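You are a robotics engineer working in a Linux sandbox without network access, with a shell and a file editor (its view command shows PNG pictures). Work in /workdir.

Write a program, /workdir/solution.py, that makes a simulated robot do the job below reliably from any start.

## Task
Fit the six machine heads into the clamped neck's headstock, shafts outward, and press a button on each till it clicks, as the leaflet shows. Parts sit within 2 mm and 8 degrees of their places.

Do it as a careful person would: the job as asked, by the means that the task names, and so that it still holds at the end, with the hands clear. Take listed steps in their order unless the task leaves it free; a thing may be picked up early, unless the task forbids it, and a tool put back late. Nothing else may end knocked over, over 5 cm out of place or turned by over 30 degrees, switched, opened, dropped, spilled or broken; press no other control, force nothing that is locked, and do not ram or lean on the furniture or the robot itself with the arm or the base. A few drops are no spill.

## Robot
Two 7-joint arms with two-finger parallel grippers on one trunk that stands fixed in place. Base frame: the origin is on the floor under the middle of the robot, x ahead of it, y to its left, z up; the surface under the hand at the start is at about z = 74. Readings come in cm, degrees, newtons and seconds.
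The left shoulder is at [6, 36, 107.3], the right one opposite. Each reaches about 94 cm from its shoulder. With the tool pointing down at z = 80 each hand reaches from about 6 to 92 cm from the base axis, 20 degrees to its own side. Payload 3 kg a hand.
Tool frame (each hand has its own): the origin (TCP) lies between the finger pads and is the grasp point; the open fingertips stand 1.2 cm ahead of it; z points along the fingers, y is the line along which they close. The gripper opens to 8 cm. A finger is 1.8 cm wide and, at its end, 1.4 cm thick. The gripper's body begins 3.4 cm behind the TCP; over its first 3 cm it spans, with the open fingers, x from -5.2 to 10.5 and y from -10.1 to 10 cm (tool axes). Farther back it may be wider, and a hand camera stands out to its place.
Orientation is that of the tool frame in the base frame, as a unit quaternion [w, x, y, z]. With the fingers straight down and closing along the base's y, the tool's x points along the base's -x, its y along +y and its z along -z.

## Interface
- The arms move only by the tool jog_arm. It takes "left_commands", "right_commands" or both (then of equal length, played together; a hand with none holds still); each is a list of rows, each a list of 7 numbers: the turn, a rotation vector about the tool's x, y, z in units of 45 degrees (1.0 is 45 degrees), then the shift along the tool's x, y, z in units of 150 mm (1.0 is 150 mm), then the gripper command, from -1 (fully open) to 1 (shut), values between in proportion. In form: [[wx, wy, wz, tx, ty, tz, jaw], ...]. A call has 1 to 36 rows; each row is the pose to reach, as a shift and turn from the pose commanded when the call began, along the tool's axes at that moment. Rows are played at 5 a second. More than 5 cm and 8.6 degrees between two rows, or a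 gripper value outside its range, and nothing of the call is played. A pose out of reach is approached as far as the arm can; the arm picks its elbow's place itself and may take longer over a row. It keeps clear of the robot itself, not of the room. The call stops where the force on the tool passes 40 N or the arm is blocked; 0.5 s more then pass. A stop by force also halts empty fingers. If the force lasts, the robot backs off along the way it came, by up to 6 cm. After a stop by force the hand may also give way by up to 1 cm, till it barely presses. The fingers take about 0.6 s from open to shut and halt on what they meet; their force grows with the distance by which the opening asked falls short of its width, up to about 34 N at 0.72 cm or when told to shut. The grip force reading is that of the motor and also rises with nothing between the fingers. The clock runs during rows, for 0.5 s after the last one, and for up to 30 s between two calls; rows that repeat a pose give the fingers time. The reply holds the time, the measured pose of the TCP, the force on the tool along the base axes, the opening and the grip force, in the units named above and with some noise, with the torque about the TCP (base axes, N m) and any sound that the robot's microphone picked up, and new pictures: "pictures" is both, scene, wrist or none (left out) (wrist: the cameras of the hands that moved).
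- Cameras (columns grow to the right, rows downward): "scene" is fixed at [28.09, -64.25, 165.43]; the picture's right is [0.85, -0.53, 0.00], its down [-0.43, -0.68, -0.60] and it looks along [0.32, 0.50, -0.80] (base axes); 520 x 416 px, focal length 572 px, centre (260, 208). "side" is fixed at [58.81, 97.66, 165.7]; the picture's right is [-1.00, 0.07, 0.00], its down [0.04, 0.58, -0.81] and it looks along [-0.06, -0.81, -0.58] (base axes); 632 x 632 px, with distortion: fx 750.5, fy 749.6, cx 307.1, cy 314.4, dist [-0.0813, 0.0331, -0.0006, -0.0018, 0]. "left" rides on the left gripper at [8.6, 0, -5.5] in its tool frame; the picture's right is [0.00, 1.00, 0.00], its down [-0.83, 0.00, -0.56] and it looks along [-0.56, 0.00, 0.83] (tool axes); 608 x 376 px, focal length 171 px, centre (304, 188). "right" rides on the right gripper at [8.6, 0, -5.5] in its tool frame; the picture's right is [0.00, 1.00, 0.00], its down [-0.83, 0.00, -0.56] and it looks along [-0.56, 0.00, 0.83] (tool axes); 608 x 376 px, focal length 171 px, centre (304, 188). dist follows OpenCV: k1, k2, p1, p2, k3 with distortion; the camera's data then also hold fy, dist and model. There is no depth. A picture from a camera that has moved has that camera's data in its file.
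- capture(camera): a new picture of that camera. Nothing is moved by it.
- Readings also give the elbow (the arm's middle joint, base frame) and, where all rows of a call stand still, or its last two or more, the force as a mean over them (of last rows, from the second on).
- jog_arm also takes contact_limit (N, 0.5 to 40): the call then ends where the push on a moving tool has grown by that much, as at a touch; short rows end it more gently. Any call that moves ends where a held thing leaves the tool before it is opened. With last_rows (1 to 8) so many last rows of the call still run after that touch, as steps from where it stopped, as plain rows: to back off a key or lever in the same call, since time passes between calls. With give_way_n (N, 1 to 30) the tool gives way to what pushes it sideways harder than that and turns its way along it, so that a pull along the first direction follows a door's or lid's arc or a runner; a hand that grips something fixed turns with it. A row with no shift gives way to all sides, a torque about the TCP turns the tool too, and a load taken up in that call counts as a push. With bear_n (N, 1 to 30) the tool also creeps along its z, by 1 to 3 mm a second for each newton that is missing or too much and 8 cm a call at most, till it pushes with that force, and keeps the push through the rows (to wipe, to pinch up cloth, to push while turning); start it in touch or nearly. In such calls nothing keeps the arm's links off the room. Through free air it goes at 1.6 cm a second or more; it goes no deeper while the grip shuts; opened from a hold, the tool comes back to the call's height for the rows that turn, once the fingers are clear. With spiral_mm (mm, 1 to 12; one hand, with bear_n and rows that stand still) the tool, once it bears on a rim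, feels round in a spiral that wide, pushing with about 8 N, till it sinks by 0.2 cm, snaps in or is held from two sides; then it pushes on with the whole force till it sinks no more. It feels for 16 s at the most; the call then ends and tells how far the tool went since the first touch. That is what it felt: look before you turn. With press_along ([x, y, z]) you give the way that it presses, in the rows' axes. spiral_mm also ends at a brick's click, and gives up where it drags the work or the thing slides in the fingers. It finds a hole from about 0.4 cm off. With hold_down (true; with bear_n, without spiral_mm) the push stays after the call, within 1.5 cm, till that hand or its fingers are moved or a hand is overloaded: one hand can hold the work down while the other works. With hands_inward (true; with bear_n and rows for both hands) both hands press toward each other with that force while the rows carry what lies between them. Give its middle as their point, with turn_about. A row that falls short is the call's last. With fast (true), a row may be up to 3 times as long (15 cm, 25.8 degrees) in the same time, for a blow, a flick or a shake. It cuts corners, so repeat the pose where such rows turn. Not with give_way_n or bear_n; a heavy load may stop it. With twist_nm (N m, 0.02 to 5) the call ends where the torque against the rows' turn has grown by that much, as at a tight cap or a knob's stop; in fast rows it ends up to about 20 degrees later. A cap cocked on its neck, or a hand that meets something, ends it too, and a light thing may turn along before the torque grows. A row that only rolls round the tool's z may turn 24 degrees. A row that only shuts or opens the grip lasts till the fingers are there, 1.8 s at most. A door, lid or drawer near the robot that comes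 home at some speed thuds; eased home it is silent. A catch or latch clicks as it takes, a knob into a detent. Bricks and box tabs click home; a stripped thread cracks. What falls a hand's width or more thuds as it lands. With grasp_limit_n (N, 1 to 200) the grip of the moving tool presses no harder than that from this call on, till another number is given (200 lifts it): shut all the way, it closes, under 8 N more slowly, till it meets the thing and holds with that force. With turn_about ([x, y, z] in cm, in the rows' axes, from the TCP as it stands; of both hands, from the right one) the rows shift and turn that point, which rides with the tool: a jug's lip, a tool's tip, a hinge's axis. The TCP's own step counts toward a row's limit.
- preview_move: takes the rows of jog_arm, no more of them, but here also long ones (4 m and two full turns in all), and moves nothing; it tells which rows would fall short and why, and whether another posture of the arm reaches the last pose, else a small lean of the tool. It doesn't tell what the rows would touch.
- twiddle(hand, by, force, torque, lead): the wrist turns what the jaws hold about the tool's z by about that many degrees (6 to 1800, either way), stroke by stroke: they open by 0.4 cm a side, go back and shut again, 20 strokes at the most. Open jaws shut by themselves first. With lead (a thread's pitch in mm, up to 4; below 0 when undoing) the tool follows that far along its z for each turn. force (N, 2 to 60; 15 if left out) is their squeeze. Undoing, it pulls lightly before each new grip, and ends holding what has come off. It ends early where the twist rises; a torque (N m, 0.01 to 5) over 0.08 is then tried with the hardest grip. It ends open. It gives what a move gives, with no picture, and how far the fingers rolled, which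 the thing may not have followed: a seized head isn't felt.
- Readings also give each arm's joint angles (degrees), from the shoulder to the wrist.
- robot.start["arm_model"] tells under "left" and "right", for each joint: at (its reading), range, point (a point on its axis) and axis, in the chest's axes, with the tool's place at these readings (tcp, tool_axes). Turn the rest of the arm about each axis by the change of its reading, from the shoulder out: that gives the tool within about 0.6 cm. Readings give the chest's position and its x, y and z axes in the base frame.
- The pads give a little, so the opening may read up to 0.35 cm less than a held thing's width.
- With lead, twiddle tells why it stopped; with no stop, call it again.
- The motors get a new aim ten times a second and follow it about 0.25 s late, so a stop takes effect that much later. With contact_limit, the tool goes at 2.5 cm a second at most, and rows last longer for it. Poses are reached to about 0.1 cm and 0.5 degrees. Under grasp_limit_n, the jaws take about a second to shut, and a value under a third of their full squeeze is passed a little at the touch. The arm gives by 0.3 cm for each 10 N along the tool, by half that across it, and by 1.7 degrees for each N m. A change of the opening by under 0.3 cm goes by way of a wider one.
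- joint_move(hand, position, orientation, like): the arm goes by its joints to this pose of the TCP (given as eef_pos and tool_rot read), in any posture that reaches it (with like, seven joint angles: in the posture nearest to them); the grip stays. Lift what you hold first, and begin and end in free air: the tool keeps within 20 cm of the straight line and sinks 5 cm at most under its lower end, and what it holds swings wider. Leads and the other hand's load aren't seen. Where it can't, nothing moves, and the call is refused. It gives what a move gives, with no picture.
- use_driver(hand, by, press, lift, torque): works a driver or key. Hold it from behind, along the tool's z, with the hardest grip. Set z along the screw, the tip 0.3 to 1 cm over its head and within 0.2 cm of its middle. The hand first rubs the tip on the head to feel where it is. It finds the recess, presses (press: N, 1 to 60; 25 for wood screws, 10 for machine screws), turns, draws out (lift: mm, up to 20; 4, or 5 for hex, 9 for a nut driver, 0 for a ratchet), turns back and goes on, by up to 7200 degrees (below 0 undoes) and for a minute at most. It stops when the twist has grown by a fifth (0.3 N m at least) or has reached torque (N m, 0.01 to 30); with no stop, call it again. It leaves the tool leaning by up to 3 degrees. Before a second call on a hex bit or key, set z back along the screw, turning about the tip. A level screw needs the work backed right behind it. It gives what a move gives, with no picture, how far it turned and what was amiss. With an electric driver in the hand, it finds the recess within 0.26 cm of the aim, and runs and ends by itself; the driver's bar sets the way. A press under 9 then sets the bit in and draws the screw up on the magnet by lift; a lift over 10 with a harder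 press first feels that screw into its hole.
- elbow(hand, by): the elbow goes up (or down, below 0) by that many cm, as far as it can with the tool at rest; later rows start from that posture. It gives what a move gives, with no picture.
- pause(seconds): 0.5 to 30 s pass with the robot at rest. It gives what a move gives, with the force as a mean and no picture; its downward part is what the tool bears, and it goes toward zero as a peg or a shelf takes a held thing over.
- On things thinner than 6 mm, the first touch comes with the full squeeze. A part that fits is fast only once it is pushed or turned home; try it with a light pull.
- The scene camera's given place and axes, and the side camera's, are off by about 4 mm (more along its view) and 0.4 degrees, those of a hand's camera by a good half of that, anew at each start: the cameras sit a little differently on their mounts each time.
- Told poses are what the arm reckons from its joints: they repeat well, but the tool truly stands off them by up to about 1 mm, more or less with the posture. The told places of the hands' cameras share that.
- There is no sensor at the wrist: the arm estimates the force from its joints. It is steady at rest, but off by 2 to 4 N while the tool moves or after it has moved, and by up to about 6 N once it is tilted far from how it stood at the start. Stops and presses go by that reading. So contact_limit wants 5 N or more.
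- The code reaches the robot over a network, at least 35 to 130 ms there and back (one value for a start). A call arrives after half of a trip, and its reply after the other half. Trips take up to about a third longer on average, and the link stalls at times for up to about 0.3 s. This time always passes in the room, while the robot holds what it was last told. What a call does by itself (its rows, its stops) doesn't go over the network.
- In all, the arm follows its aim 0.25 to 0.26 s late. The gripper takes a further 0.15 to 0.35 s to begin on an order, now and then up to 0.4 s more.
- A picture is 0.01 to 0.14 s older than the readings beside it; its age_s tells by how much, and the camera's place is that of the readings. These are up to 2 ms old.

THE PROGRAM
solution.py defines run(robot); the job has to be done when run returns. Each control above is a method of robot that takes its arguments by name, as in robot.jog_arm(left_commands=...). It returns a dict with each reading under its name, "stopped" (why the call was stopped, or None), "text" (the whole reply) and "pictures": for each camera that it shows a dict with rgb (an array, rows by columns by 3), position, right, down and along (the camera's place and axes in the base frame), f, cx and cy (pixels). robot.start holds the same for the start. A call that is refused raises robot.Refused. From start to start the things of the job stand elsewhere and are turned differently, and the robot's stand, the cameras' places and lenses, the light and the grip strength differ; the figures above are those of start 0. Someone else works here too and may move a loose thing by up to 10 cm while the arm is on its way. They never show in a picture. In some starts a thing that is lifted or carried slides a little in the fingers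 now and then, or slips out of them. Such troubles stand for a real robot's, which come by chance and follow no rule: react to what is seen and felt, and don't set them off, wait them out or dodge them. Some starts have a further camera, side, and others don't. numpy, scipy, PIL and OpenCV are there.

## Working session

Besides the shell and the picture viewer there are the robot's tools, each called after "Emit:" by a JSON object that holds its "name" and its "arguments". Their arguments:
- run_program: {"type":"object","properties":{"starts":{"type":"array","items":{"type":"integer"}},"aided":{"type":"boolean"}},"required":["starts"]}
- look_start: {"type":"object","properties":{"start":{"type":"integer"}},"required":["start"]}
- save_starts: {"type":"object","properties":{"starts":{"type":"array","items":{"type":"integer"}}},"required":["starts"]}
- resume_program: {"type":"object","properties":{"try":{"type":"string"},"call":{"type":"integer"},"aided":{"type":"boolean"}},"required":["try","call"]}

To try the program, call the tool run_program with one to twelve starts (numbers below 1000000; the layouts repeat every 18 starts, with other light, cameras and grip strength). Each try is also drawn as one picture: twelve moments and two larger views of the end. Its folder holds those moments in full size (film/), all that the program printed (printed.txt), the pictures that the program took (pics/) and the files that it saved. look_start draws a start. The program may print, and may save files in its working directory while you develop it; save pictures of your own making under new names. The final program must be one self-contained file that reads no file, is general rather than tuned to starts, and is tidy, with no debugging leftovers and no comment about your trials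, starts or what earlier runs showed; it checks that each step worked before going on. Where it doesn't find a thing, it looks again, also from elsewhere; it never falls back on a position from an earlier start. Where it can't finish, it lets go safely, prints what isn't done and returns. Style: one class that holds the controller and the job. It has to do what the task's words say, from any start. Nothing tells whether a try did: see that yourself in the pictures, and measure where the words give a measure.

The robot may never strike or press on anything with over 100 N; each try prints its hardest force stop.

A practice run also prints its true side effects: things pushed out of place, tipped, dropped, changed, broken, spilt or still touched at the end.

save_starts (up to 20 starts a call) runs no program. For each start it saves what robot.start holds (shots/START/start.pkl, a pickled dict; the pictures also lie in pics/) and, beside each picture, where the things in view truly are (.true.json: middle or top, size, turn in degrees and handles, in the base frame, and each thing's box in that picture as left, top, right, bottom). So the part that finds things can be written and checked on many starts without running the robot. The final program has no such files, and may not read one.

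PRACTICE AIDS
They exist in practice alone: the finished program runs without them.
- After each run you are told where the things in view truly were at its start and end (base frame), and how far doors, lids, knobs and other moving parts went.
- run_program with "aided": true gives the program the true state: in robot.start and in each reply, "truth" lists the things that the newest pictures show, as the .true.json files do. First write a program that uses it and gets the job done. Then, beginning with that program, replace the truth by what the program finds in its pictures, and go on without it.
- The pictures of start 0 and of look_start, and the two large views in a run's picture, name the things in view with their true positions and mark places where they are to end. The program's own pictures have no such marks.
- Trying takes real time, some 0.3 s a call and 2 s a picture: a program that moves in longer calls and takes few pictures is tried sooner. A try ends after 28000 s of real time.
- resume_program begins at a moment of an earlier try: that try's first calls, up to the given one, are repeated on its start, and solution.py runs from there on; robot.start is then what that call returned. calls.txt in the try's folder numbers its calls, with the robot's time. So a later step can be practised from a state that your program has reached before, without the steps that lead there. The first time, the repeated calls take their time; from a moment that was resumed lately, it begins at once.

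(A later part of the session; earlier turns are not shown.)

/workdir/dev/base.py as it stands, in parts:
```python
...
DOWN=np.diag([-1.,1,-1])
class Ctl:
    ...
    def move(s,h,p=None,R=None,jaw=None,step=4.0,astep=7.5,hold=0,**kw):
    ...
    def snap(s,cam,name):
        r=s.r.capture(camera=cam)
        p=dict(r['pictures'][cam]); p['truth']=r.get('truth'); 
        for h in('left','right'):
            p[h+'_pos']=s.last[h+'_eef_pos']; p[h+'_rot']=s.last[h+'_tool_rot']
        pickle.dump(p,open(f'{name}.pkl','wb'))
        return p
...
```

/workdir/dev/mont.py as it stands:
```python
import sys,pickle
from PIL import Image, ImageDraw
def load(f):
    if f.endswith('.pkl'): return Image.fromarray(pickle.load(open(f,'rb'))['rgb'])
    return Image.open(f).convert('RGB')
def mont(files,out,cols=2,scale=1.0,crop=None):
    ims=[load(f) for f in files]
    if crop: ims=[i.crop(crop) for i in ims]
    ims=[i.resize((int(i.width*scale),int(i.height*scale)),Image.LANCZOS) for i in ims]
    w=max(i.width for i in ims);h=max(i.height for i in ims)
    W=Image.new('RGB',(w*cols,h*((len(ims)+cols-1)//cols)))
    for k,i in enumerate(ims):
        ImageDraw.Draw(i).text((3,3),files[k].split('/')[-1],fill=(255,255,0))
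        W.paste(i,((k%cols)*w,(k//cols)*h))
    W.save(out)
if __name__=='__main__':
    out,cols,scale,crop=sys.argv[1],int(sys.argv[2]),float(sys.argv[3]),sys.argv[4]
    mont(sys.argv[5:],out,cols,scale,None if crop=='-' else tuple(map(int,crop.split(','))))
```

```bash
cd /workdir; cat dev/exp1.py; echo ------; cat solution.py | tail -80
```

```text
import numpy as np, pickle, json
from scipy.spatial.transform import Rotation as Rot, Slerp
def q2R(q): return Rot.from_quat([q[1],q[2],q[3],q[0]]).as_matrix()
def R2q(R):
    q=Rot.from_matrix(R).as_quat(); return [float(q[3]),float(q[0]),float(q[1]),float(q[2])]
def Rz(a): return Rot.from_euler('z',a,degrees=True).as_matrix()
def Ry(a): return Rot.from_euler('y',a,degrees=True).as_matrix()
def Rx(a): return Rot.from_euler('x',a,degrees=True).as_matrix()
DOWN=np.diag([-1.,1,-1])
class Ctl:
    def __init__(s,robot):
        s.r=robot; s.last=robot.start; s.cmd={}; s.jaw={}
        for h in('left','right'):
            s.cmd[h]=s.pose(h); s.jaw[h]=1-s.last[h+'_opening']/4
        s.n=0; s.log=[]
    def pose(s,h): return np.array(s.last[h+'_eef_pos'],float),q2R(s.last[h+'_tool_rot'])
    def rows(s,h,p,R,jaw,step=4.0,astep=7.5,hold=0):
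        p0,R0=s.cmd[h]
        d=R0.T@(np.array(p)-p0); w=Rot.from_matrix(R0.T@R).as_rotvec(degrees=True)
        n=max(1,int(np.ceil(max(np.linalg.norm(d)/step,np.linalg.norm(w)/astep))))
        rows=[[*(w*k/n/45),*(d*k/n/15),jaw] for k in range(1,n+1)]
        rows+= [rows[-1]]*hold
        return [[float(x) for x in r] for r in rows]
    def move(s,h,p=None,R=None,jaw=None,step=4.0,astep=7.5,hold=0,**kw):
        if p is None:p=s.cmd[h][0]
        if R is None:R=s.cmd[h][1]
        if jaw is None: jaw=s.jaw[h]
        s.jaw[h]=jaw
        rows=s.rows(h,p,R,jaw,step,astep,hold)
        s.last=s.r.jog_arm(**{h+'_commands':rows},**kw)
        s.cmd[h]=(np.array(p,float),R)
        if s.last['stopped']:
            s.cmd[h]=s.pose(h)
        pp,RR=s.pose(h)
        extra=[l for l in s.last['text'].split('\n') if not l.startswith(('left_','right_','chest','t:','left joints','right joints'))]
        print(h[0],np.round(p,2),'err',(pp-p).round(2),'dR',Rot.from_matrix(R.T@RR).as_rotvec(degrees=True).round(1),'F',s.last.get(h+'_mean force',s.last[h+'_force']),'op',s.last[h+'_opening'],s.last['stopped'] or '',extra or '')
        if 'bear_n' in kw or np.linalg.norm(pp-p)>0.7: s.cmd[h]=s.pose(h)
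        return s.last
    def snap(s,cam,name):
        r=s.r.capture(camera=cam)
        p=dict(r['pictures'][cam]); p['truth']=r.get('truth'); 
        for h in('left','right'):
            p[h+'_pos']=s.last[h+'_eef_pos']; p[h+'_rot']=s.last[h+'_tool_rot']
        pickle.dump(p,open(f'{name}.pkl','wb'))
        return p
    def look(s,h,target,dist,R):
        along=R@np.array([-0.5635,0,0.8261]); cam=np.array(target)-dist*along
        return s.move(h,cam-R@np.array([8.6,0,-5.5]),R,hold=2)
    def tr(s,name,near,rad=6):
        t=s.r.capture(camera='left')['truth']
        print('   truth',[(x['centre'],x['yaw'],x['tilt'],x['foot_top_z']) for x in t if name in x['name'] and np.linalg.norm(np.array(x['centre'])-near)<rad])
import cv2
from scipy.optimize import least_squares
def view_of(pic,p,R):
    """picture + tool pose"""
    v=dict(pic); v['img']=pic['rgb'].astype(np.float32)
    v['R0']=np.stack([pic['right'],pic['down'],pic['along']],1); 
    u,_,w=np.linalg.svd(v['R0']); v['R0']=u@w
    v['p0']=np.array(pic['position'],float)
    return v
def campose(v,mount):
    return v['p0']+v['R0']@mount[:3], v['R0']@Rot.from_rotvec(mount[3:]).as_matrix()
def project(v,X,mount):
    p,R=campose(v,mount); c=(np.asarray(X)-p)@R
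    return np.stack([v['cx']-.5+v['f']*c[...,0]/c[...,2],v['cy']-.5+v['f']*c[...,1]/c[...,2]],-1)
def sample(img,uv):
    uv=uv.astype(np.float32)
    return cv2.remap(img,uv[...,0],uv[...,1],cv2.INTER_CUBIC,borderMode=cv2.BORDER_REPLICATE)
def topview(v,mount,c,half,z,res):
    g=np.arange(-half,half,res); X=np.stack(np.broadcast_arrays(c[0]+g[:,None],c[1]+g[None,:],z),-1)
    uv=project(v,X,mount); p,R=campose(v,mount)
    ok=((X-p)@R[:,2]>1)&(uv[...,0]>0)&(uv[...,1]>0)&(uv[...,0]<v['img'].shape[1]-1)&(uv[...,1]<v['img'].shape[0]-1)
    return sample(v['img'],np.where(ok[...,None],uv,0)),ok,X
HOLES=np.array([[s*2.3,k*4.0,0] for s in(1,-1) for k in(-1,0,1)])
def find_holes(v,mount,c,half=30,z=80.2,res=0.125):
    im,ok,X=topview(v,mount,c,half,z,res)
    r=np.hypot(*np.mgrid[-8:9,-8:9])*res
    k=lambda m:(m/m.sum()).astype(np.float32)
    inner=cv2.filter2D(im,-1,k(r<0.35)); ring=cv2.filter2D(im,-1,k((r>0.7)&(r<0.95)))
    red=np.clip((ring[...,0]/(ring[...,1]+1)-1.1)/0.15,0,1)
    dark=np.clip(1-inner[...,0]/(ring[...,0]+1),0,0.5)*red*ok
    dark=cv2.dilate(dark.astype(np.float32),np.ones((3,3)))
    best=(0,)
    for a in np.arange(-90,90,2.):
        tot=0
        for h in HOLES@Rz(a).T/res:
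            tot=tot+np.sqrt(np.roll(dark,(-int(round(h[0])),-int(round(h[1]))),(0,1)))
        tot=cv2.GaussianBlur(tot,(0,0),0.8)
        i=np.unravel_index(tot.argmax(),tot.shape)
        if tot[i]>best[0]: best=(tot[i]/1,X[i],a)
    return best
def hole_edges(v,mount,centre,R,rad,reach):
    """edge points (pixels) of a hole's rim"""
    t=np.linspace(0,2*np.pi,40,endpoint=False)
    circ=np.stack([np.cos(t),np.sin(t),0*t],1)@R.T
    uv=project(v,centre+rad*circ,mount)
    tang=np.roll(uv,-1,0)-np.roll(uv,1,0); n=np.stack([tang[:,1],-tang[:,0]],1); n/=np.linalg.norm(n,axis=1)[:,None]
    n*=np.sign(((uv-uv.mean(0))*n).sum(1))[:,None]
    s=np.arange(-reach,reach+.01,.25)
    prof=sample(v['img'],uv[:,None]+n[:,None]*s[None,:,None])[...,0]
    g=prof[:,2:]-prof[:,:-2]
    i=np.clip(g.argmax(1),1,g.shape[1]-2); r=np.arange(len(t))
    a,b,c=g[r,i-1],g[r,i],g[r,i+1]
    off=s[i+1]+.25*np.clip(.5*(a-c)/np.minimum(a-2*b+c,-1e-6),-1,1)
    return uv+n*off[:,None],n,circ,b
def ba(vs,ctr,a,free_f=False,verbose=False,useM=True):
    x=np.array([*ctr,0,0,np.radians(a),0,0,0,0,0,0, 2.3,4.0,0.5,1.0])
    def holes(x):
        R=Rot.from_rotvec(x[3:6]).as_matrix()
        return [x[:3]+R@np.array([s*x[12],k*x[13],0]) for s in(1,-1) for k in(-1,0,1)],R
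    for it,reach in enumerate([6,4,3,2,2]):
        obs=[]
        H,R=holes(x)
        for vi,v in enumerate(vs):
            v['f']=170.8*x[15]
            for hi,h in enumerate(H):
                c=project(v,h,x[6:12])
                if not(15<c[0]<593 and 15<c[1]<300) or (c[1]>225 and abs(c[0]-304)>50): continue
                if it==0:
                    g=cv2.GaussianBlur(v['img'][...,0],(0,0),3); u0,v0=int(c[0]),int(c[1]); w=g[v0-9:v0+10,u0-9:u0+10]
                    j=np.unravel_index(w.argmin(),w.shape); obs.append((vi,hi,np.array([[u0-9+j[1],v0-9+j[0]]]*2,float),np.eye(2),np.zeros((2,3)))); continue
                uv,n,circ,g=hole_edges(v,x[6:12],h,R,x[14],reach)
                k=g>5
                obs.append((vi,hi,uv[k],n[k],circ[k]))
        def res(x,split=False):
            H,R=holes(x); out=[]
            for vi,hi,uv,n,circ in obs:
                vs[vi]['f']=170.8*x[15]
                out.append(((project(vs[vi],H[hi]+x[14]*circ,x[6:12])-uv)*n).sum(1))
            if split: return out
            return np.concatenate(out+[[(x[15]-1)*(1 if free_f and it>0 else 1e4)],x[6:9]*0.3,x[9:12]*20,[(x[14]-.5)*.1]])
        s=least_squares(res,x,loss='soft_l1',f_scale=0.3,x_scale='jac'); x=s.x
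    if verbose:
        print('centre',x[:3],'rot',np.degrees(x[3:6]),'mount',x[6:9],np.degrees(x[9:12]),'geom',x[12:],'mad',np.median(abs(s.fun)))
    return x,obs,res(x,True)
def run(robot):
    c=Ctl(robot); L='left'; M=np.zeros(6); up=lambda z:np.array([0,0,z])
    import builtins; P=builtins.print
    def things(name): return [t for t in c.last['truth'] if name in t['name']]
    def snap(n):
        p=c.snap(L,n); c.last['truth']=p['truth']; return p
    def inhand(name,tag):
        p,R=c.pose(L); t=min(things(name),key=lambda t:np.linalg.norm(t['centre']-p))
        yaw=np.degrees(np.arctan2(R[0,1],R[1,1]))
        print('HAND',tag,c.last['t'],(R.T@(t['centre']-p)).round(2),round((t['yaw']+yaw+180)%360-180),t['tilt'],round(t['foot_top_z'][1]-t['foot_top_z'][0],1),c.last['left_opening'])
    c.move('right',[40,-50,115],DOWN)
    c.move(L,[60,8,106],DOWN,hold=2); v=view_of(snap('sv'),0,0)
    print('ALL',[(t['name'],t['centre'],t['yaw']) for t in c.last['truth'] if 'block' in t['name'] or 'leaf' in t['name']])
    sc,ctr,a=find_holes(v,M,[60,5]); vs=[]
    for k,(yaw,d,pitch,roll) in enumerate([(0,(2,0,9),0,0),(0,(0,0,5),15,0),(0,(2,0,5),-20,0),(-90,(0,-3,6),0,0),(-180,(-4,0,5),0,0)]):
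        c.move(L,ctr+Rz(a)@np.array(d),Rz(a+yaw)@Ry(pitch)@Rx(roll)@DOWN,hold=3); vs.append(view_of(snap(f'c{k:02d}'),0,0))
    x,_,_=ba(vs,ctr,a); ctr=x[:3]; a=np.degrees(x[5]); print('ALL neck',sc,ctr.round(2),round(a,1),x[6:9].round(2),np.degrees(x[9:12]).round(2))
    c.move(L,ctr+up(14),Rz(a-90)@DOWN)
    c.move(L,[58,14,100],DOWN,hold=2); snap('sv2')
    for k in range(2):
        c.move(L,[55,14,95],DOWN,hold=2); snap(f'hb{k}')
        t=min([t for t in things('head') if t['centre'][2]<77],key=lambda t:t['centre'][0]); R=Rz(t['yaw']+90)@DOWN
        p=np.array(t['centre'])*[1,1,0]+0.85*R[:,0]
        c.move(L,p+up(84)-3*R[:,0],R,jaw=0.1,hold=2); snap(f'h{k}a')
        t=min(things('head'),key=lambda q:np.linalg.norm(np.array(q['centre'])-t['centre'])); p=np.array(t['centre'])*[1,1,0]+0.85*R[:,0]
        c.move(L,p+up(81),R,hold=2); snap(f'h{k}b')
        c.move(L,p+up(78.65),R,step=1,hold=2); c.move(L,jaw=1,hold=3); inhand('head','grip')
        c.move(L,p+up(83),step=1,hold=2); inhand('head','lift'); snap(f'h{k}c')
        H=ctr+Rz(a)@[2.3,-4+4*k,0]
        c.move(L,p+up(88)); inhand('head','up')
        for j in range(2):
            c.move(L,H+up(8),Rz(a)@DOWN); inhand('head','carry')
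            c.move(L,p+up(88),R); inhand('head','carry')
        c.move(L,H+up(8),Rz(a)@DOWN); inhand('head','carry')
        c.move(L,H+up(5.0),hold=2); inhand('head','over'); snap(f'h{k}d')
        c.move(L,H+up(2.3),step=0.5,hold=2); c.move(L,jaw=0.3,hold=3); c.move(L,H+up(5),hold=2); snap(f'h{k}e'); inhand('head','left')
        c.move(L,H+up(12))
    S=ctr*[1,1,0]+Rz(a)@[-15,-6,74]
    for k in range(2):
        c.move(L,[68,18,98],Rz(-60)@DOWN,hold=2); snap(f'bb{k}')
        t=max([t for t in things('button') if t['centre'][0]>58],key=lambda t:t['centre'][1]); R=Rz(t['yaw'])@DOWN
        p=np.array(t['centre'])-0.28*R[:,0]
        c.move(L,p+up(8)-3*R[:,0],R,jaw=0.4,hold=2); snap(f'b{k}a')
        t=min(things('button'),key=lambda q:np.linalg.norm(np.array(q['centre'])-t['centre'])); p=np.array(t['centre'])-0.28*R[:,0]
        c.move(L,p+up(4),R,hold=2); snap(f'b{k}b')
        c.move(L,p+up(1.05),step=1,hold=2); c.move(L,jaw=1,hold=3); inhand('button','grip')
        c.move(L,p+up(12),step=2); inhand('button','lift')
        R=Rz(a)@DOWN; S=S+[0,-1*k,0]
        c.move(L,S+up(15),R); inhand('button','carry')
        c.move(L,S+up(4),R,hold=2); inhand('button','carry'); snap(f'b{k}c')
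        c.move(L,S+up(2.2),R,step=1,hold=2); inhand('button','down')
        c.move(L,jaw=-0.5,hold=3); inhand('button','open')
        c.move(L,S+up(2.8)+3.8*R[:,1],step=0.5,hold=2); inhand('button','push')
        c.move(L,S+up(5)+1.5*R[:,1]-2*R[:,0],jaw=0,hold=2); snap(f'b{k}d'); 
        t=min(things('button'),key=lambda q:np.linalg.norm(np.array(q['centre'])-S)); print('HAND flat',(R.T@(t['centre']-S)).round(1),t,a)
        if t['foot_top_z'][1]>75.2: continue
        R=Rz(a+((t['yaw']+90-a+90)%180-90))@DOWN; p=np.array(t['centre'])-0.28*R[:,0]; p[2]=74
        c.move(L,p+up(3),R,hold=2); snap(f'b{k}e')
        c.move(L,p+up(1.5),R,step=1,hold=1); c.move(L,p+up(1.1),R,step=0.05,hold=3); z=c.pose(L)[0][2]; print('HAND touch',z)
        p[2]=z+0.04
        c.move(L,p,hold=2); c.move(L,jaw=1,hold=3); inhand('button','grip'); snap(f'b{k}f')
        c.move(L,p+up(12),step=2); inhand('button','lift')
        th=min(things('head'),key=lambda q:np.linalg.norm(q['centre']-(ctr+Rz(a)@[3,-4+4*k,0]))); T=ctr+Rz(a)@[2.3+3.4+1.38+0.6,-4+4*k+3.4*np.radians(th['yaw']+90-a),0]; T[2]=z+4.93
        for j in range(2):
            c.move(L,T+up(8),Rz(a)@DOWN); inhand('button','carry')
            c.move(L,p+up(12),R); inhand('button','carry')
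        c.move(L,T+up(8),Rz(a)@DOWN); inhand('button','carry')
        c.move(L,T+up(1.75),hold=2,step=2); inhand('button','over'); snap(f'b{k}g')
        c.move(L,T+up(1.75)+Rz(a)@[-1.8,0,0],hold=2,step=0.2); inhand('button','on'); print('HAND',c.last['left_force'],'snap' in c.last['text']); snap(f'b{k}h')
        c.move(L,jaw=0.35,hold=3); c.move(L,c.cmd[L][0]+up(4),step=1,hold=2); snap(f'b{k}i'); c.move(L,c.cmd[L][0]+up(10))
    print('\n'*3000)
------
        for h in('left','right'):
            p[h+'_pos']=s.last[h+'_eef_pos']; p[h+'_rot']=s.last[h+'_tool_rot']
        pickle.dump(p,open(f'{name}.pkl','wb'))
        return p
    def look(s,h,target,dist,R):
        along=R@np.array([-0.5635,0,0.8261]); cam=np.array(target)-dist*along
        return s.move(h,cam-R@np.array([8.6,0,-5.5]),R,hold=2)
    def tr(s,name,near,rad=6):
        t=s.r.capture(camera='left')['truth']
        print('   truth',[(x['centre'],x['yaw'],x['tilt'],x['foot_top_z']) for x in t if name in x['name'] and np.linalg.norm(np.array(x['centre'])-near)<rad])
import cv2
from scipy.optimize import least_squares
def view_of(pic,p,R):
    """picture + tool pose"""
    v=dict(pic); v['img']=pic['rgb'].astype(np.float32)
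    v['R0']=np.stack([pic['right'],pic['down'],pic['along']],1); 
    u,_,w=np.linalg.svd(v['R0']); v['R0']=u@w
    v['p0']=np.array(pic['position'],float)
    return v
def campose(v,mount):
    return v['p0']+v['R0']@mount[:3], v['R0']@Rot.from_rotvec(mount[3:]).as_matrix()
def project(v,X,mount):
    p,R=campose(v,mount); c=(np.asarray(X)-p)@R
    return np.stack([v['cx']-.5+v['f']*c[...,0]/c[...,2],v['cy']-.5+v['f']*c[...,1]/c[...,2]],-1)
def sample(img,uv):
    uv=uv.astype(np.float32)
    return cv2.remap(img,uv[...,0],uv[...,1],cv2.INTER_CUBIC,borderMode=cv2.BORDER_REPLICATE)
def topview(v,mount,c,half,z,res):
    g=np.arange(-half,half,res); X=np.stack(np.broadcast_arrays(c[0]+g[:,None],c[1]+g[None,:],z),-1)
    uv=project(v,X,mount); p,R=campose(v,mount)
    ok=((X-p)@R[:,2]>1)&(uv[...,0]>0)&(uv[...,1]>0)&(uv[...,0]<v['img'].shape[1]-1)&(uv[...,1]<v['img'].shape[0]-1)
    return sample(v['img'],np.where(ok[...,None],uv,0)),ok,X
HOLES=np.array([[s*2.3,k*4.0,0] for s in(1,-1) for k in(-1,0,1)])
def find_holes(v,mount,c,half=30,z=80.2,res=0.125):
    im,ok,X=topview(v,mount,c,half,z,res)
    r=np.hypot(*np.mgrid[-8:9,-8:9])*res
    k=lambda m:(m/m.sum()).astype(np.float32)
    inner=cv2.filter2D(im,-1,k(r<0.35)); ring=cv2.filter2D(im,-1,k((r>0.7)&(r<0.95)))
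    red=np.clip((ring[...,0]/(ring[...,1]+1)-1.1)/0.15,0,1)
    dark=np.clip(1-inner[...,0]/(ring[...,0]+1),0,0.5)*red*ok
    dark=cv2.dilate(dark.astype(np.float32),np.ones((3,3)))
    best=(0,)
    for a in np.arange(-90,90,2.):
        tot=0
        for h in HOLES@Rz(a).T/res:
            tot=tot+np.sqrt(np.roll(dark,(-int(round(h[0])),-int(round(h[1]))),(0,1)))
        tot=cv2.GaussianBlur(tot,(0,0),0.8)
        i=np.unravel_index(tot.argmax(),tot.shape)
        if tot[i]>best[0]: best=(tot[i]/1,X[i],a)
    return best
def hole_edges(v,mount,centre,R,rad,reach):
    """edge points (pixels) of a hole's rim"""
    t=np.linspace(0,2*np.pi,40,endpoint=False)
    circ=np.stack([np.cos(t),np.sin(t),0*t],1)@R.T
    uv=project(v,centre+rad*circ,mount)
    tang=np.roll(uv,-1,0)-np.roll(uv,1,0); n=np.stack([tang[:,1],-tang[:,0]],1); n/=np.linalg.norm(n,axis=1)[:,None]
    n*=np.sign(((uv-uv.mean(0))*n).sum(1))[:,None]
    s=np.arange(-reach,reach+.01,.25)
    prof=sample(v['img'],uv[:,None]+n[:,None]*s[None,:,None])[...,0]
    g=prof[:,2:]-prof[:,:-2]
    i=np.clip(g.argmax(1),1,g.shape[1]-2); r=np.arange(len(t))
    a,b,c=g[r,i-1],g[r,i],g[r,i+1]
    off=s[i+1]+.25*np.clip(.5*(a-c)/np.minimum(a-2*b+c,-1e-6),-1,1)
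    return uv+n*off[:,None],n,circ,b
def run(robot):
    c=Ctl(robot); c.jaw['left']=1; L='left'
    H=np.array([60.815+2.3,-6.992,80.22]);T=H+[3.4,0,0.78]
    def tr(tag):
        print('  T',tag,[(x['centre'],x['yaw'],x['tilt'],x['foot_top_z']) for x in c.last['truth'] if np.linalg.norm(np.array(x['centre'])-T)<12])
    c.move(L,T+[1.38+0.4,0,0.87],DOWN,hold=2,step=0.2)
    c.move(L,T+[1.38-1.2,0,0.87],DOWN,hold=2,step=0.1); tr('on')
    c.move(L,T+[1.38-1.05,0,0.87],DOWN,hold=2,step=0.1)
    c.move(L,jaw=0.6,hold=3); tr('open')
    B=T+[0.4,0,0]
    c.move(L,B+[0,0,3.2],hold=1,step=1)
    c.move(L,B+[0,-2.3,3.2],jaw=1,hold=3)
    c.move(L,B+[0,-2.3,1.3+0.75],step=0.5,hold=2); tr('ready')
    for y,h in [(-1.7,0.75),(-1.4,0.75),(-1.1,0.7),(-0.8,0.6),(-0.4,0.5),(0,0.45),(0.3,0.42)]:
        c.move(L,B+[0,y,1.3+h],step=0.15,hold=1); tr((y,h))
    c.move(L,B+[0,0,5],hold=2); tr('end'); c.snap(L,'e')
```

View /workdir/start0/pics/000_side.png

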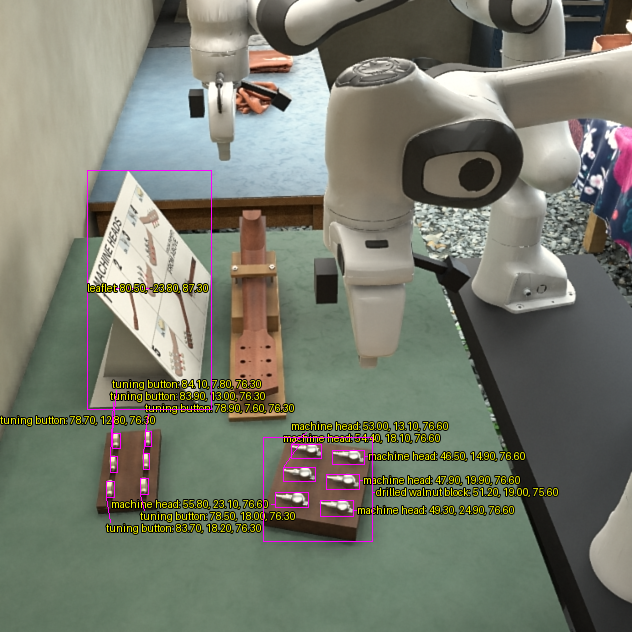

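```bash
cd /workdir; ls runs/011_start0 runs/007_start0; cat runs/011_start0/printed.txt | cut -c1-260 | head -60; python3 dev/mont.py view/a.png 1 2 - runs/011_start0/e.pkl; cat shots/0/pics/*scene.true.json | head -c 5000
```

```text
runs/007_start0:
b0.pkl
b1.pkl
b2.pkl
b3.pkl
b4.pkl
calls.txt
film
film.png
i0.pkl
i1.pkl
pics
printed.txt
solution.py

runs/011_start0:
calls.txt
e.pkl
film
film.png
pics
printed.txt
solution.py
l [68.3  -6.99 81.87] err [0.03 0.01 0.06] dR [ 0.2  0.1 -0.2] F [-0.43, -0.79, 0.43] op 0.76  
l [66.7  -6.99 81.87] err [0.14 0.05 0.09] dR [0.  0.1 0.2] F [4.31, -1.43, -1.52] op 0.76  ['heard: snap']
  T on [([63.9, -7.0, 79.7], -90.0, 89, [77.7, 81.8]), ([66.4, -7.0, 81.1], 146.0, 90, [80.0, 82.2])]
l [66.84 -6.99 81.87] err [0.03 0.05 0.06] dR [0.  0.2 0.2] F [2.07, -0.93, -0.96] op 0.76  
l [66.84 -6.99 81.87] err [0.02 0.04 0.05] dR [0.  0.2 0.2] F [0.9, -0.54, -0.37] op 1.56  
  T open [([63.9, -7.0, 79.6], -90.0, 90, [77.6, 81.6]), ([66.4, -7.0, 80.9], -120.0, 90, [79.8, 82.1])]
l [66.92 -6.99 84.2 ] err [0.02 0.02 0.08] dR [0.  0.2 0.2] F [1.3, -0.4, -0.5] op 1.56  
l [66.92 -9.29 84.2 ] err [-0.06  0.02  0.03] dR [-0.2  0.1  0.1] F [-0.08, -0.93, -0.78] op 0.0  
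l [66.92 -9.29 83.05] err [-0.07  0.04  0.05] dR [-0.2  0.1  0.1] F [-0.02, -0.07, 0.56] op 0.0  
  T ready [([63.9, -7.0, 79.6], -90.0, 90, [77.6, 81.6]), ([66.4, -7.0, 80.9], -120.0, 90, [79.8, 82.1])]
l [66.92 -8.69 83.05] err [-0.04 -0.02  0.07] dR [-0.1  0.1  0.1] F [0.6, 0.7, 0.6] op 0.0  
  T (-1.7, 0.75) [([63.9, -7.0, 79.6], -90.0, 90, [77.6, 81.6]), ([66.4, -7.0, 80.9], -120.0, 90, [79.8, 82.1])]
l [66.92 -8.39 83.05] err [-0.03  0.03  0.06] dR [-0.1  0.1  0.1] F [0.1, -0.1, 1.0] op 0.0  
  T (-1.4, 0.75) [([63.9, -6.9, 79.6], -85.0, 90, [77.6, 81.6]), ([66.4, -6.7, 81.0], -90.0, 90, [79.9, 82.1])]
l [66.92 -8.09 83.  ] err [-0.01 -0.06  0.11] dR [-0.1  0.1  0.1] F [0.4, -2.8, 2.2] op 0.0  
  T (-1.1, 0.7) [([63.9, -6.9, 79.6], -84.0, 91, [77.6, 81.7]), ([66.4, -6.5, 80.9], -97.0, 91, [79.8, 82.1])]
l [66.92 -7.79 82.9 ] err [-0.03 -0.13  0.2 ] dR [0.  0.1 0.1] F [0.5, -3.9, 3.2] op 0.0  
  T (-0.8, 0.6) [([63.9, -6.9, 79.6], -83.0, 92, [77.5, 81.8]), ([66.4, -6.4, 80.9], -98.0, 92, [79.8, 82.1])]
l [66.92 -7.39 82.8 ] err [0.   0.05 0.08] dR [-0.1  0.1  0.1] F [-0.1, -0.7, 0.8] op 0.0  ['heard: pop']
  T (-0.4, 0.5) [([63.9, -7.1, 79.6], -93.0, 90, [77.6, 81.6]), ([66.8, -7.2, 80.8], -91.0, 97, [80.1, 81.6])]
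l [66.92 -6.99 82.75] err [-0.04  0.    0.08] dR [-0.1  0.1  0.1] F [0.2, -1.0, -0.3] op 0.0  
  T (0, 0.45) [([63.9, -7.1, 79.6], -93.0, 90, [77.6, 81.6]), ([66.8, -7.2, 80.9], -91.0, 97, [80.1, 81.6])]
l [66.92 -6.69 82.72] err [ 0.   -0.01  0.09] dR [-0.2  0.1  0.1] F [-0.3, -0.1, -0.6] op 0.0  
  T (0.3, 0.42) [([63.9, -7.1, 79.6], -93.0, 90, [77.6, 81.6]), ([66.8, -7.2, 80.9], -91.0, 97, [80.1, 81.6])]
l [66.92 -6.99 86.  ] err [ 0.   -0.03  0.12] dR [-0.2  0.1  0.1] F [0.45, -0.5, 1.14] op 0.0  
  T end [([63.9, -7.1, 79.6], -93.0, 90, [77.6, 81.6]), ([66.8, -7.2, 80.9], -91.0, 97, [80.1, 81.6])]
{"time_s": 0.0, "things": [{"name": "machine head", "centre": [49.3, 24.9, 76.6], "size": [1.9, 4.0, 5.0], "yaw": -106.0, "tilt": 90, "foot_top_z": [74.6, 78.5], "box": [114, 122, 137, 132]}, {"name": "machine head", "centre": [47.9, 19.9, 76.6], "size": [1.9, 4.0, 5.0], "yaw": -106.0, "tilt": 90, "foot_top_z": [74.6, 78.5], "box": [117, 139, 141, 149]}, {"name": "machine head", "centre": [46.5, 14.9, 76.6], "size": [1.9, 4.0, 5.0], "yaw": -106.0, "tilt": 90, "foot_top_z": [74.6, 78.5], "box": [121, 157, 145, 167]}, {"name": "machine head", "centre": [55.8, 23.1, 76.6], "size": [1.9, 4.0, 5.0], "yaw": -106.0, "tilt": 90, "foot_top_z": [74.6, 78.5], "box": [146, 115, 168, 125]}, {"name": "machine head", "centre": [54.4, 18.1, 76.6], "size": [1.9, 4.0, 5.0], "yaw": -106.0, "tilt": 90, "foot_top_z": [74.6, 78.5], "box": [150, 132, 173, 142]}, {"name": "machine head", "centre": [53.0, 13.1, 76.6], "size": [1.9, 4.0, 5.0], "yaw": -106.0, "tilt": 90, "foot_top_z": [74.6, 78.5], "box": [154, 150, 178, 160]}, {"name": "tuning button", "centre": [78.5, 18.0, 76.3], "size": [2.2, 0.8, 2.2], "yaw": -88.0, "tilt": 90, "foot_top_z": [75.2, 77.4], "box": [254, 95, 262, 106]}, {"name": "tuning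 button", "centre": [78.7, 12.8, 76.3], "size": [2.2, 0.8, 2.2], "yaw": -88.0, "tilt": 90, "foot_top_z": [75.2, 77.4], "box": [267, 109, 276, 120]}, {"name": "tuning button", "centre": [78.9, 7.6, 76.3], "size": [2.2, 0.8, 2.2], "yaw": -88.0, "tilt": 90, "foot_top_z": [75.2, 77.4], "box": [281, 123, 290, 134]}, {"name": "tuning button", "centre": [83.7, 18.2, 76.3], "size": [2.2, 0.8, 2.2], "yaw": -88.0, "tilt": 90, "foot_top_z": [75.2, 77.4], "box": [273, 87, 281, 97]}, {"name": "tuning button", "centre": [83.9, 13.0, 76.3], "size": [2.2, 0.8, 2.2], "yaw": -88.0, "tilt": 90, "foot_top_z": [75.2, 77.4], "box": [286, 100, 295, 110]}, {"name": "tuning button", "centre": [84.1, 7.8, 76.3], "size": [2.2, 0.8, 2.2], "yaw": -88.0, "tilt": 90, "foot_top_z": [75.2, 77.4], "box": [300, 113, 309, 124]}, {"name": "leaflet", "centre": [80.5, -23.8, 87.3], "size": [42.0, 19.3, 26.5], "yaw": -91.0, "tilt": 0, "foot_top_z": [74.0, 100.5], "box": [282, 71, 520, 343]}, {"name": "drilled walnut block", "centre": [51.2, 19.0, 75.6], "size": [16.0, 14.0, 3.2], "yaw": -106.0, "tilt": 0, "foot_top_z": [74.0, 77.2], "box": [108, 110, 188, 187]}]}
```

```bash
cd /workdir
sed -i 's/        s.jaw\[h\]=jaw$/        jaw=float(np.clip(jaw,-1,1)); s.jaw[h]=jaw/' dev/base.py
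cat > dev/t.py <<'E'
def run(robot):
    c=Ctl(robot); c.jaw['left']=1; L='left'
    H=np.array([60.815+2.3,-6.992,80.22]);T=H+[3.4,0,0.78]
    def tr(tag):
        print('  T',tag,[(x['centre'],x['yaw'],x['tilt'],x['foot_top_z']) for x in c.last['truth'] if np.linalg.norm(np.array(x['centre'])-T)<12])
    c.move(L,T+[1.38+0.4,0,0.87],DOWN,hold=2,step=0.2); c.snap(L,'a')
    c.move(L,T+[1.38-0.8,0,0.87],DOWN,hold=2,step=0.1); tr('on'); c.snap(L,'b')
    c.move(L,jaw=0.5,hold=3); tr('open'); c.snap(L,'c')
    B=T+[0.6,0,0]
    c.move(L,B+[0,0,3.0],hold=1,step=1)
    c.move(L,B+[0,-2.3,3.0],jaw=1,hold=3)
    c.move(L,B+[0,-2.3,1.25+0.75],step=0.5,hold=2); tr('ready')
    for y,h in [(-1.7,0.75),(-1.4,0.75),(-1.1,0.7),(-0.8,0.6),(-0.4,0.5),(0,0.4),(0,0.3),(0,0.2),(0,0.1)]:
        c.move(L,B+[0,y,1.25+h],step=0.15,hold=1); tr((y,h))
    c.move(L,B+[0,0,3],hold=2,step=0.5); tr('flat')
    c.move(L,jaw=0.1,hold=3); c.snap(L,'d')
    c.move(L,B+[0,0,0.3],hold=2,step=0.5); tr('around'); c.snap(L,'e')
    c.move(L,jaw=1,hold=3); tr('grip'); c.snap(L,'f')
    for x in (-0.2,-0.4,-0.5):
        c.move(L,B+[x,0,0.3],hold=2,step=0.1); tr(x)
    c.snap(L,'g')
    c.move(L,B+[-0.35,0,0.3],hold=2,step=0.1)
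    c.move(L,jaw=0.1,hold=3); tr('rel'); c.snap(L,'h')
    c.move(L,B+[0,0,4],hold=2,step=0.5); tr('end'); c.snap(L,'i')
    c.move(L,H+[0,0,4],jaw=1,hold=2)
    c.move(L,H+[0,0,2.7],hold=2,step=0.3)
    for z in(2.4,2.1,1.8,1.6): c.move(L,H+[0,0,z],hold=2,step=0.05); tr(z)
    c.move(L,H+[0,0,4],hold=2,step=0.3); tr('end')
E
cat dev/base.py dev/t.py > solution.py
```

```text
(no output)
```

Emit:
{"name": "resume_program", "arguments": {"try": "007_start0", "call": 63, "aided": true}}

```text
start 0: the program ran to its end; ended at 141 s after 41 calls; force stops 0; side effects: mh head1 is still touched; picture: runs/012_start0/film.png
truly, at the start (base frame, cm): machine head middle [49.3, 24.9, 76.6], turned -106.0 degrees; machine head middle [47.9, 19.9, 76.6], turned -106.0 degrees; machine head middle [46.5, 14.9, 76.6], turned -106.0 degrees; machine head middle [55.8, 23.1, 76.6], turned -106.0 degrees; machine head middle [54.4, 18.1, 76.6], turned -106.0 degrees; machine head middle [53.0, 13.1, 76.6], turned -106.0 degrees; tuning button middle [78.5, 18.0, 76.3], turned -88.0 degrees; tuning button middle [78.7, 12.8, 76.3], turned -88.0 degrees; tuning button middle [78.9, 7.6, 76.3], turned -88.0 degrees; tuning button middle [83.7, 18.2, 76.3], turned -88.0 degrees; tuning button middle [83.9, 13.0, 76.3], turned -88.0 degrees; tuning button middle [84.1, 7.8, 76.3], turned -88.0 degrees; leaflet middle [80.5, -23.8, 87.3], turned -91.0 degrees; drilled walnut block middle [51.2, 19.0, 75.6], turned -106.0 degrees
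truly, at the end (base frame, cm): machine head middle [49.3, 24.9, 76.6], turned -106.0 degrees; machine head middle [63.9, -7.0, 79.6], turned -90.0 degrees; machine head middle [46.5, 14.9, 76.6], turned -106.0 degrees; machine head middle [55.8, 23.1, 76.6], turned -106.0 degrees; machine head middle [54.4, 18.1, 76.6], turned -106.0 degrees; machine head middle [53.0, 13.1, 76.6], turned -106.0 degrees; tuning button middle [78.2, 18.0, 76.3], turned -87.0 degrees; tuning button middle [66.5, -7.0, 80.9], turned -90.0 degrees; tuning button middle [78.7, 7.6, 76.3], turned -87.0 degrees; tuning button middle [83.4, 18.2, 76.3], turned -89.0 degrees; tuning button middle [83.6, 13.0, 76.3], turned -81.0 degrees; tuning button middle [83.8, 7.8, 76.3], turned -80.0 degrees; leaflet middle [80.5, -23.8, 87.3], turned -91.0 degrees; grooved walnut block middle [81.0, 12.9, 74.9], turned -88.0 degrees; drilled walnut block middle [51.2, 19.0, 75.6], turned -106.0 degrees
 -6.99 81.3 ] err [-0.02  0.04  0.02] dR [-0.1 -0.1  0.1] F [-0.67, -0.47, 0.23] op 2.12  
  T grip [([63.9, -7.0, 79.6], -90.0, 90, [77.6, 81.5]), ([66.6, -7.0, 80.9], -90.0, 91, [80.5, 81.3])]
l [66.91 -6.99 81.3 ] err [0.07 0.02 0.04] dR [-0.1 -0.1  0.1] F [1.49, -0.4, 0.05] op 2.12  
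  T -0.2 [([63.9, -7.0, 79.6], -90.0, 90, [77.6, 81.6]), ([66.5, -7.0, 80.9], -90.0, 91, [80.5, 81.3])]
l [66.71 -6.99 81.3 ] err [0.18 0.05 0.07] dR [-0.1 -0.3  0.1] F [4.05, -0.48, -0.64] op 2.12  ['heard: snap']
  T -0.4 [([63.9, -7.0, 79.6], -90.0, 90, [77.6, 81.6]), ([66.4, -7.0, 80.9], -90.0, 90, [80.5, 81.4])]
l [66.61 -6.99 81.3 ] err [0.26 0.09 0.11] dR [-0.1 -0.3  0. ] F [7.71, -1.37, -0.3] op 2.12  
  T -0.5 [([63.9, -7.0, 79.6], -89.0, 90, [77.6, 81.6]), ([66.4, -6.9, 81.0], -89.0, 90, [80.6, 81.4])]
l [66.76 -6.99 81.3 ] err [0.12 0.09 0.08] dR [-0.1 -0.3  0. ] F [4.75, -0.61, 0.0] op 2.12  
l [66.76 -6.99 81.3 ] err [0.14 0.09 0.07] dR [-0.1 -0.3  0. ] F [0.26, -0.55, -0.59] op 3.62  
  T rel [([63.9, -7.0, 79.6], -90.0, 90, [77.6, 81.6]), ([66.4, -7.0, 80.9], -90.0, 90, [80.5, 81.4])]
l [67.11 -6.99 85.  ] err [0.04 0.01 0.08] dR [-0.3  0.1  0. ] F [-1.18, -0.32, 0.24] op 3.62  
  T end [([63.9, -7.0, 79.6], -90.0, 90, [77.6, 81.6]), ([66.4, -7.0, 80.9], -90.0, 90, [80.5, 81.4])]
l [63.11 -6.99 84.22] err [-0.02  0.01  0.08] dR [-0.3  0.1  0. ] F [-0.95, -0.58, -0.16] op 0.0  
l [63.11 -6.99 82.92] err [-0.02  0.01  0.09] dR [-0.3  0.1  0. ] F [0.18, -1.16, 0.78] op 0.0  
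l [63.11 -6.99 82.62] err [-0.03  0.    0.23] dR [-0.3  0.1  0. ] F [-0.51, -0.62, 4.92] op 0.0  
  T 2.4 [([63.9, -7.0, 79.6], -90.0, 90, [77.6, 81.6]), ([66.4, -7.0, 80.9], -90.0, 90, [80.5, 81.3])]
l [63.11 -6.99 82.32] err [ 0.01 -0.03  0.53] dR [-0.2 -0.1  0. ] F [-0.47, 0.01, 9.41] op 0.0  
  T 2.1 [([63.9, -7.0, 79.6], -90.0, 90, [77.6, 81.5]), ([66.5, -7.0, 80.9], -90.0, 90, [80.5, 81.3])]
l [63.11 -6.99 82.02] err [ 0.01 -0.03  0.82] dR [-0.1 -0.1  0. ] F [-2.47, 1.73, 14.63] op 0.0  
  T 1.8 [([63.9, -7.0, 79.6], -90.0, 90, [77.6, 81.5]), ([66.5, -7.0, 80.9], -90.0, 90, [80.5, 81.3])]
l [63.11 -6.99 81.82] err [ 0.02 -0.04  1.02] dR [ 0.1 -0.1  0.1] F [-11.18, 6.62, 33.04] op 0.0  
  T 1.6 [([63.9, -7.0, 79.6], -90.0, 90, [77.6, 81.5]), ([66.5, -7.0, 80.9], -90.0, 90, [80.5, 81.3])]
l [63.11 -6.99 84.22] err [ 0.02 -0.04 -1.37] dR [-0.1  0.1  0. ] F [-0.93, -2.16, 7.69] op 0.0  
  T end [([63.9, -7.0, 79.6], -90.0, 90, [77.6, 81.5]), ([66.5, -7.0, 80.9], -90.0, 90, [80.5, 81.3])]
```

```bash
cd /workdir; cut -c1-200 runs/012_start0/printed.txt | head -44; cd runs/012_start0; python3 ../../dev/mont.py ../../view/a.png 3 3 224,170,384,290 a.pkl b.pkl c.pkl d.pkl e.pkl f.pkl g.pkl h.pkl i.pkl; tail -5 calls.txt | cut -c1-400
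```

```text
l [68.3  -6.99 81.87] err [0.03 0.01 0.06] dR [ 0.2  0.1 -0.2] F [-0.44, -0.8, 0.44] op 0.76  
l [67.1  -6.99 81.87] err [-0.    0.08  0.1 ] dR [ 0.2  0.1 -0.2] F [0.33, -0.76, -0.9] op 0.76  
  T on [([63.9, -7.0, 79.7], -89.0, 88, [77.6, 81.7]), ([66.7, -7.0, 81.1], -174.0, 90, [80.0, 82.2])]
l [67.1  -6.99 81.87] err [-0.05  0.03  0.07] dR [-0.1 -0.1  0.1] F [0.65, -1.15, -0.7] op 1.96  
  T open [([63.9, -7.0, 79.6], -89.0, 90, [77.6, 81.6]), ([66.6, -6.9, 80.9], -173.0, 91, [79.8, 82.0])]
l [67.11 -6.99 84.  ] err [-0.02  0.02  0.06] dR [-0.1 -0.1  0.1] F [1.0, 0.2, -0.3] op 1.96  
l [67.11 -9.29 84.  ] err [-0.05  0.02  0.05] dR [-0.1 -0.1  0.1] F [-0.24, -0.14, -0.4] op 0.0  
l [67.11 -9.29 83.  ] err [-0.02  0.02  0.02] dR [-0.1 -0.1  0.1] F [0.36, -0.34, -0.33] op 0.0  
  T ready [([63.9, -7.0, 79.6], -89.0, 90, [77.6, 81.6]), ([66.6, -6.9, 80.9], -173.0, 91, [79.8, 82.0])]
l [67.11 -8.69 83.  ] err [-0.    0.01  0.02] dR [-0.1 -0.1  0.1] F [0.0, -0.6, -0.4] op 0.0  
  T (-1.7, 0.75) [([63.9, -7.0, 79.6], -89.0, 90, [77.6, 81.6]), ([66.6, -6.9, 80.9], -173.0, 91, [79.8, 82.0])]
l [67.11 -8.39 83.  ] err [-0.03  0.02  0.06] dR [-0.1 -0.1  0.1] F [-0.1, 0.4, 0.3] op 0.0  
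  T (-1.4, 0.75) [([63.9, -7.0, 79.6], -89.0, 90, [77.6, 81.5]), ([66.6, -6.9, 80.9], -89.0, 90, [79.7, 82.1])]
l [67.11 -8.09 82.95] err [0.02 0.04 0.07] dR [-0.1 -0.1  0.1] F [-0.3, 0.5, -0.4] op 0.0  
  T (-1.1, 0.7) [([63.9, -7.0, 79.6], -89.0, 90, [77.6, 81.6]), ([66.6, -6.9, 80.9], -89.0, 91, [79.8, 82.0])]
l [67.11 -7.79 82.85] err [-0.02 -0.01 -0.01] dR [-0.1 -0.1  0.1] F [0.1, 0.4, -1.0] op 0.0  
  T (-0.8, 0.6) [([63.9, -7.0, 79.6], -89.0, 90, [77.6, 81.6]), ([66.6, -6.9, 80.9], -89.0, 90, [80.1, 81.7])]
l [67.11 -7.39 82.75] err [-0.    0.05  0.01] dR [-0.1 -0.1  0.1] F [0.3, -0.6, -0.5] op 0.0  
  T (-0.4, 0.5) [([63.9, -7.0, 79.6], -89.0, 90, [77.6, 81.5]), ([66.6, -6.9, 80.9], -89.0, 91, [80.3, 81.5])]
l [67.11 -6.99 82.65] err [0.06 0.08 0.01] dR [-0.1 -0.1  0.1] F [-0.7, -0.7, -0.3] op 0.0  
  T (0, 0.4) [([63.9, -7.0, 79.6], -89.0, 90, [77.6, 81.5]), ([66.6, -6.9, 80.9], -88.0, 91, [80.5, 81.4])]
l [67.11 -6.99 82.55] err [0.05 0.07 0.11] dR [-0.1 -0.1  0.1] F [-0.5, -1.1, -0.2] op 0.0  
  T (0, 0.3) [([63.9, -7.0, 79.6], -89.0, 90, [77.6, 81.5]), ([66.6, -6.9, 80.9], -88.0, 91, [80.5, 81.4])]
l [67.11 -6.99 82.45] err [ 0.03 -0.02  0.09] dR [-0.1 -0.1  0.1] F [0.3, -0.4, 0.5] op 0.0  
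  T (0, 0.2) [([63.9, -7.0, 79.6], -90.0, 92, [77.5, 81.6]), ([66.6, -7.0, 80.8], -89.0, 92, [80.4, 81.2])]
l [67.11 -6.99 82.35] err [ 0.04 -0.01  0.1 ] dR [-0.1 -0.1  0.1] F [0.2, -0.7, 0.8] op 0.0  
  T (0, 0.1) [([63.9, -7.0, 79.6], -90.0, 93, [77.4, 81.7]), ([66.6, -7.0, 80.7], -90.0, 93, [80.3, 81.2])]
l [67.11 -6.99 84.  ] err [-0.02  0.01  0.02] dR [-0.1 -0.1  0.1] F [0.36, -0.28, 0.16] op 0.0  
  T flat [([63.9, -7.0, 79.6], -90.0, 90, [77.6, 81.6]), ([66.6, -7.0, 80.9], -90.0, 91, [80.5, 81.3])]
l [67.11 -6.99 84.  ] err [-0.02  0.01  0.02] dR [-0.1 -0.1  0.1] F [0.45, -0.29, 0.14] op 3.6  
l [67.11 -6.99 81.3 ] err [-0.02  0.04  0.03] dR [-0.1 -0.1  0.1] F [-0.83, -0.3, 0.09] op 3.6  
  T around [([63.9, -7.0, 79.6], -90.0, 90, [77.6, 81.6]), ([66.6, -7.0, 80.9], -90.0, 91, [80.5, 81.3])]
l [67.11 -6.99 81.3 ] err [-0.02  0.04  0.02] dR [-0.1 -0.1  0.1] F [-0.67, -0.47, 0.23] op 2.12  
  T grip [([63.9, -7.0, 79.6], -90.0, 90, [77.6, 81.5]), ([66.6, -7.0, 80.9], -90.0, 91, [80.5, 81.3])]
l [66.91 -6.99 81.3 ] err [0.07 0.02 0.04] dR [-0.1 -0.1  0.1] F [1.49, -0.4, 0.05] op 2.12  
  T -0.2 [([63.9, -7.0, 79.6], -90.0, 90, [77.6, 81.6]), ([66.5, -7.0, 80.9], -90.0, 91, [80.5, 81.3])]
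l [66.71 -6.99 81.3 ] err [0.18 0.05 0.07] dR [-0.1 -0.3  0.1] F [4.05, -0.48, -0.64] op 2.12  ['heard: snap']
  T -0.4 [([63.9, -7.0, 79.6], -90.0, 90, [77.6, 81.6]), ([66.4, -7.0, 80.9], -90.0, 90, [80.5, 81.4])]
l [66.61 -6.99 81.3 ] err [0.26 0.09 0.11] dR [-0.1 -0.3  0. ] F [7.71, -1.37, -0.3] op 2.12  
  T -0.5 [([63.9, -7.0, 79.6], -89.0, 90, [77.6, 81.6]), ([66.4, -6.9, 81.0], -89.0, 90, [80.6, 81.4])]
l [66.76 -6.99 81.3 ] err [0.12 0.09 0.08] dR [-0.1 -0.3  0. ] F [4.75, -0.61, 0.0] op 2.12  
l [66.76 -6.99 81.3 ] err [0.14 0.09 0.07] dR [-0.1 -0.3  0. ] F [0.26, -0.55, -0.59] op 3.62  
  T rel [([63.9, -7.0, 79.6], -90.0, 90, [77.6, 81.6]), ([66.4, -7.0, 80.9], -90.0, 90, [80.5, 81.4])]
l [67.11 -6.99 85.  ] err [0.04 0.01 0.08] dR [-0.3  0.1  0. ] F [-1.18, -0.32, 0.24] op 3.62  
100 128.9 s jog_arm
101 131.3 s jog_arm
102 133.4 s jog_arm
103 138.6 s jog_arm
104 140.5 s jog_arm
```

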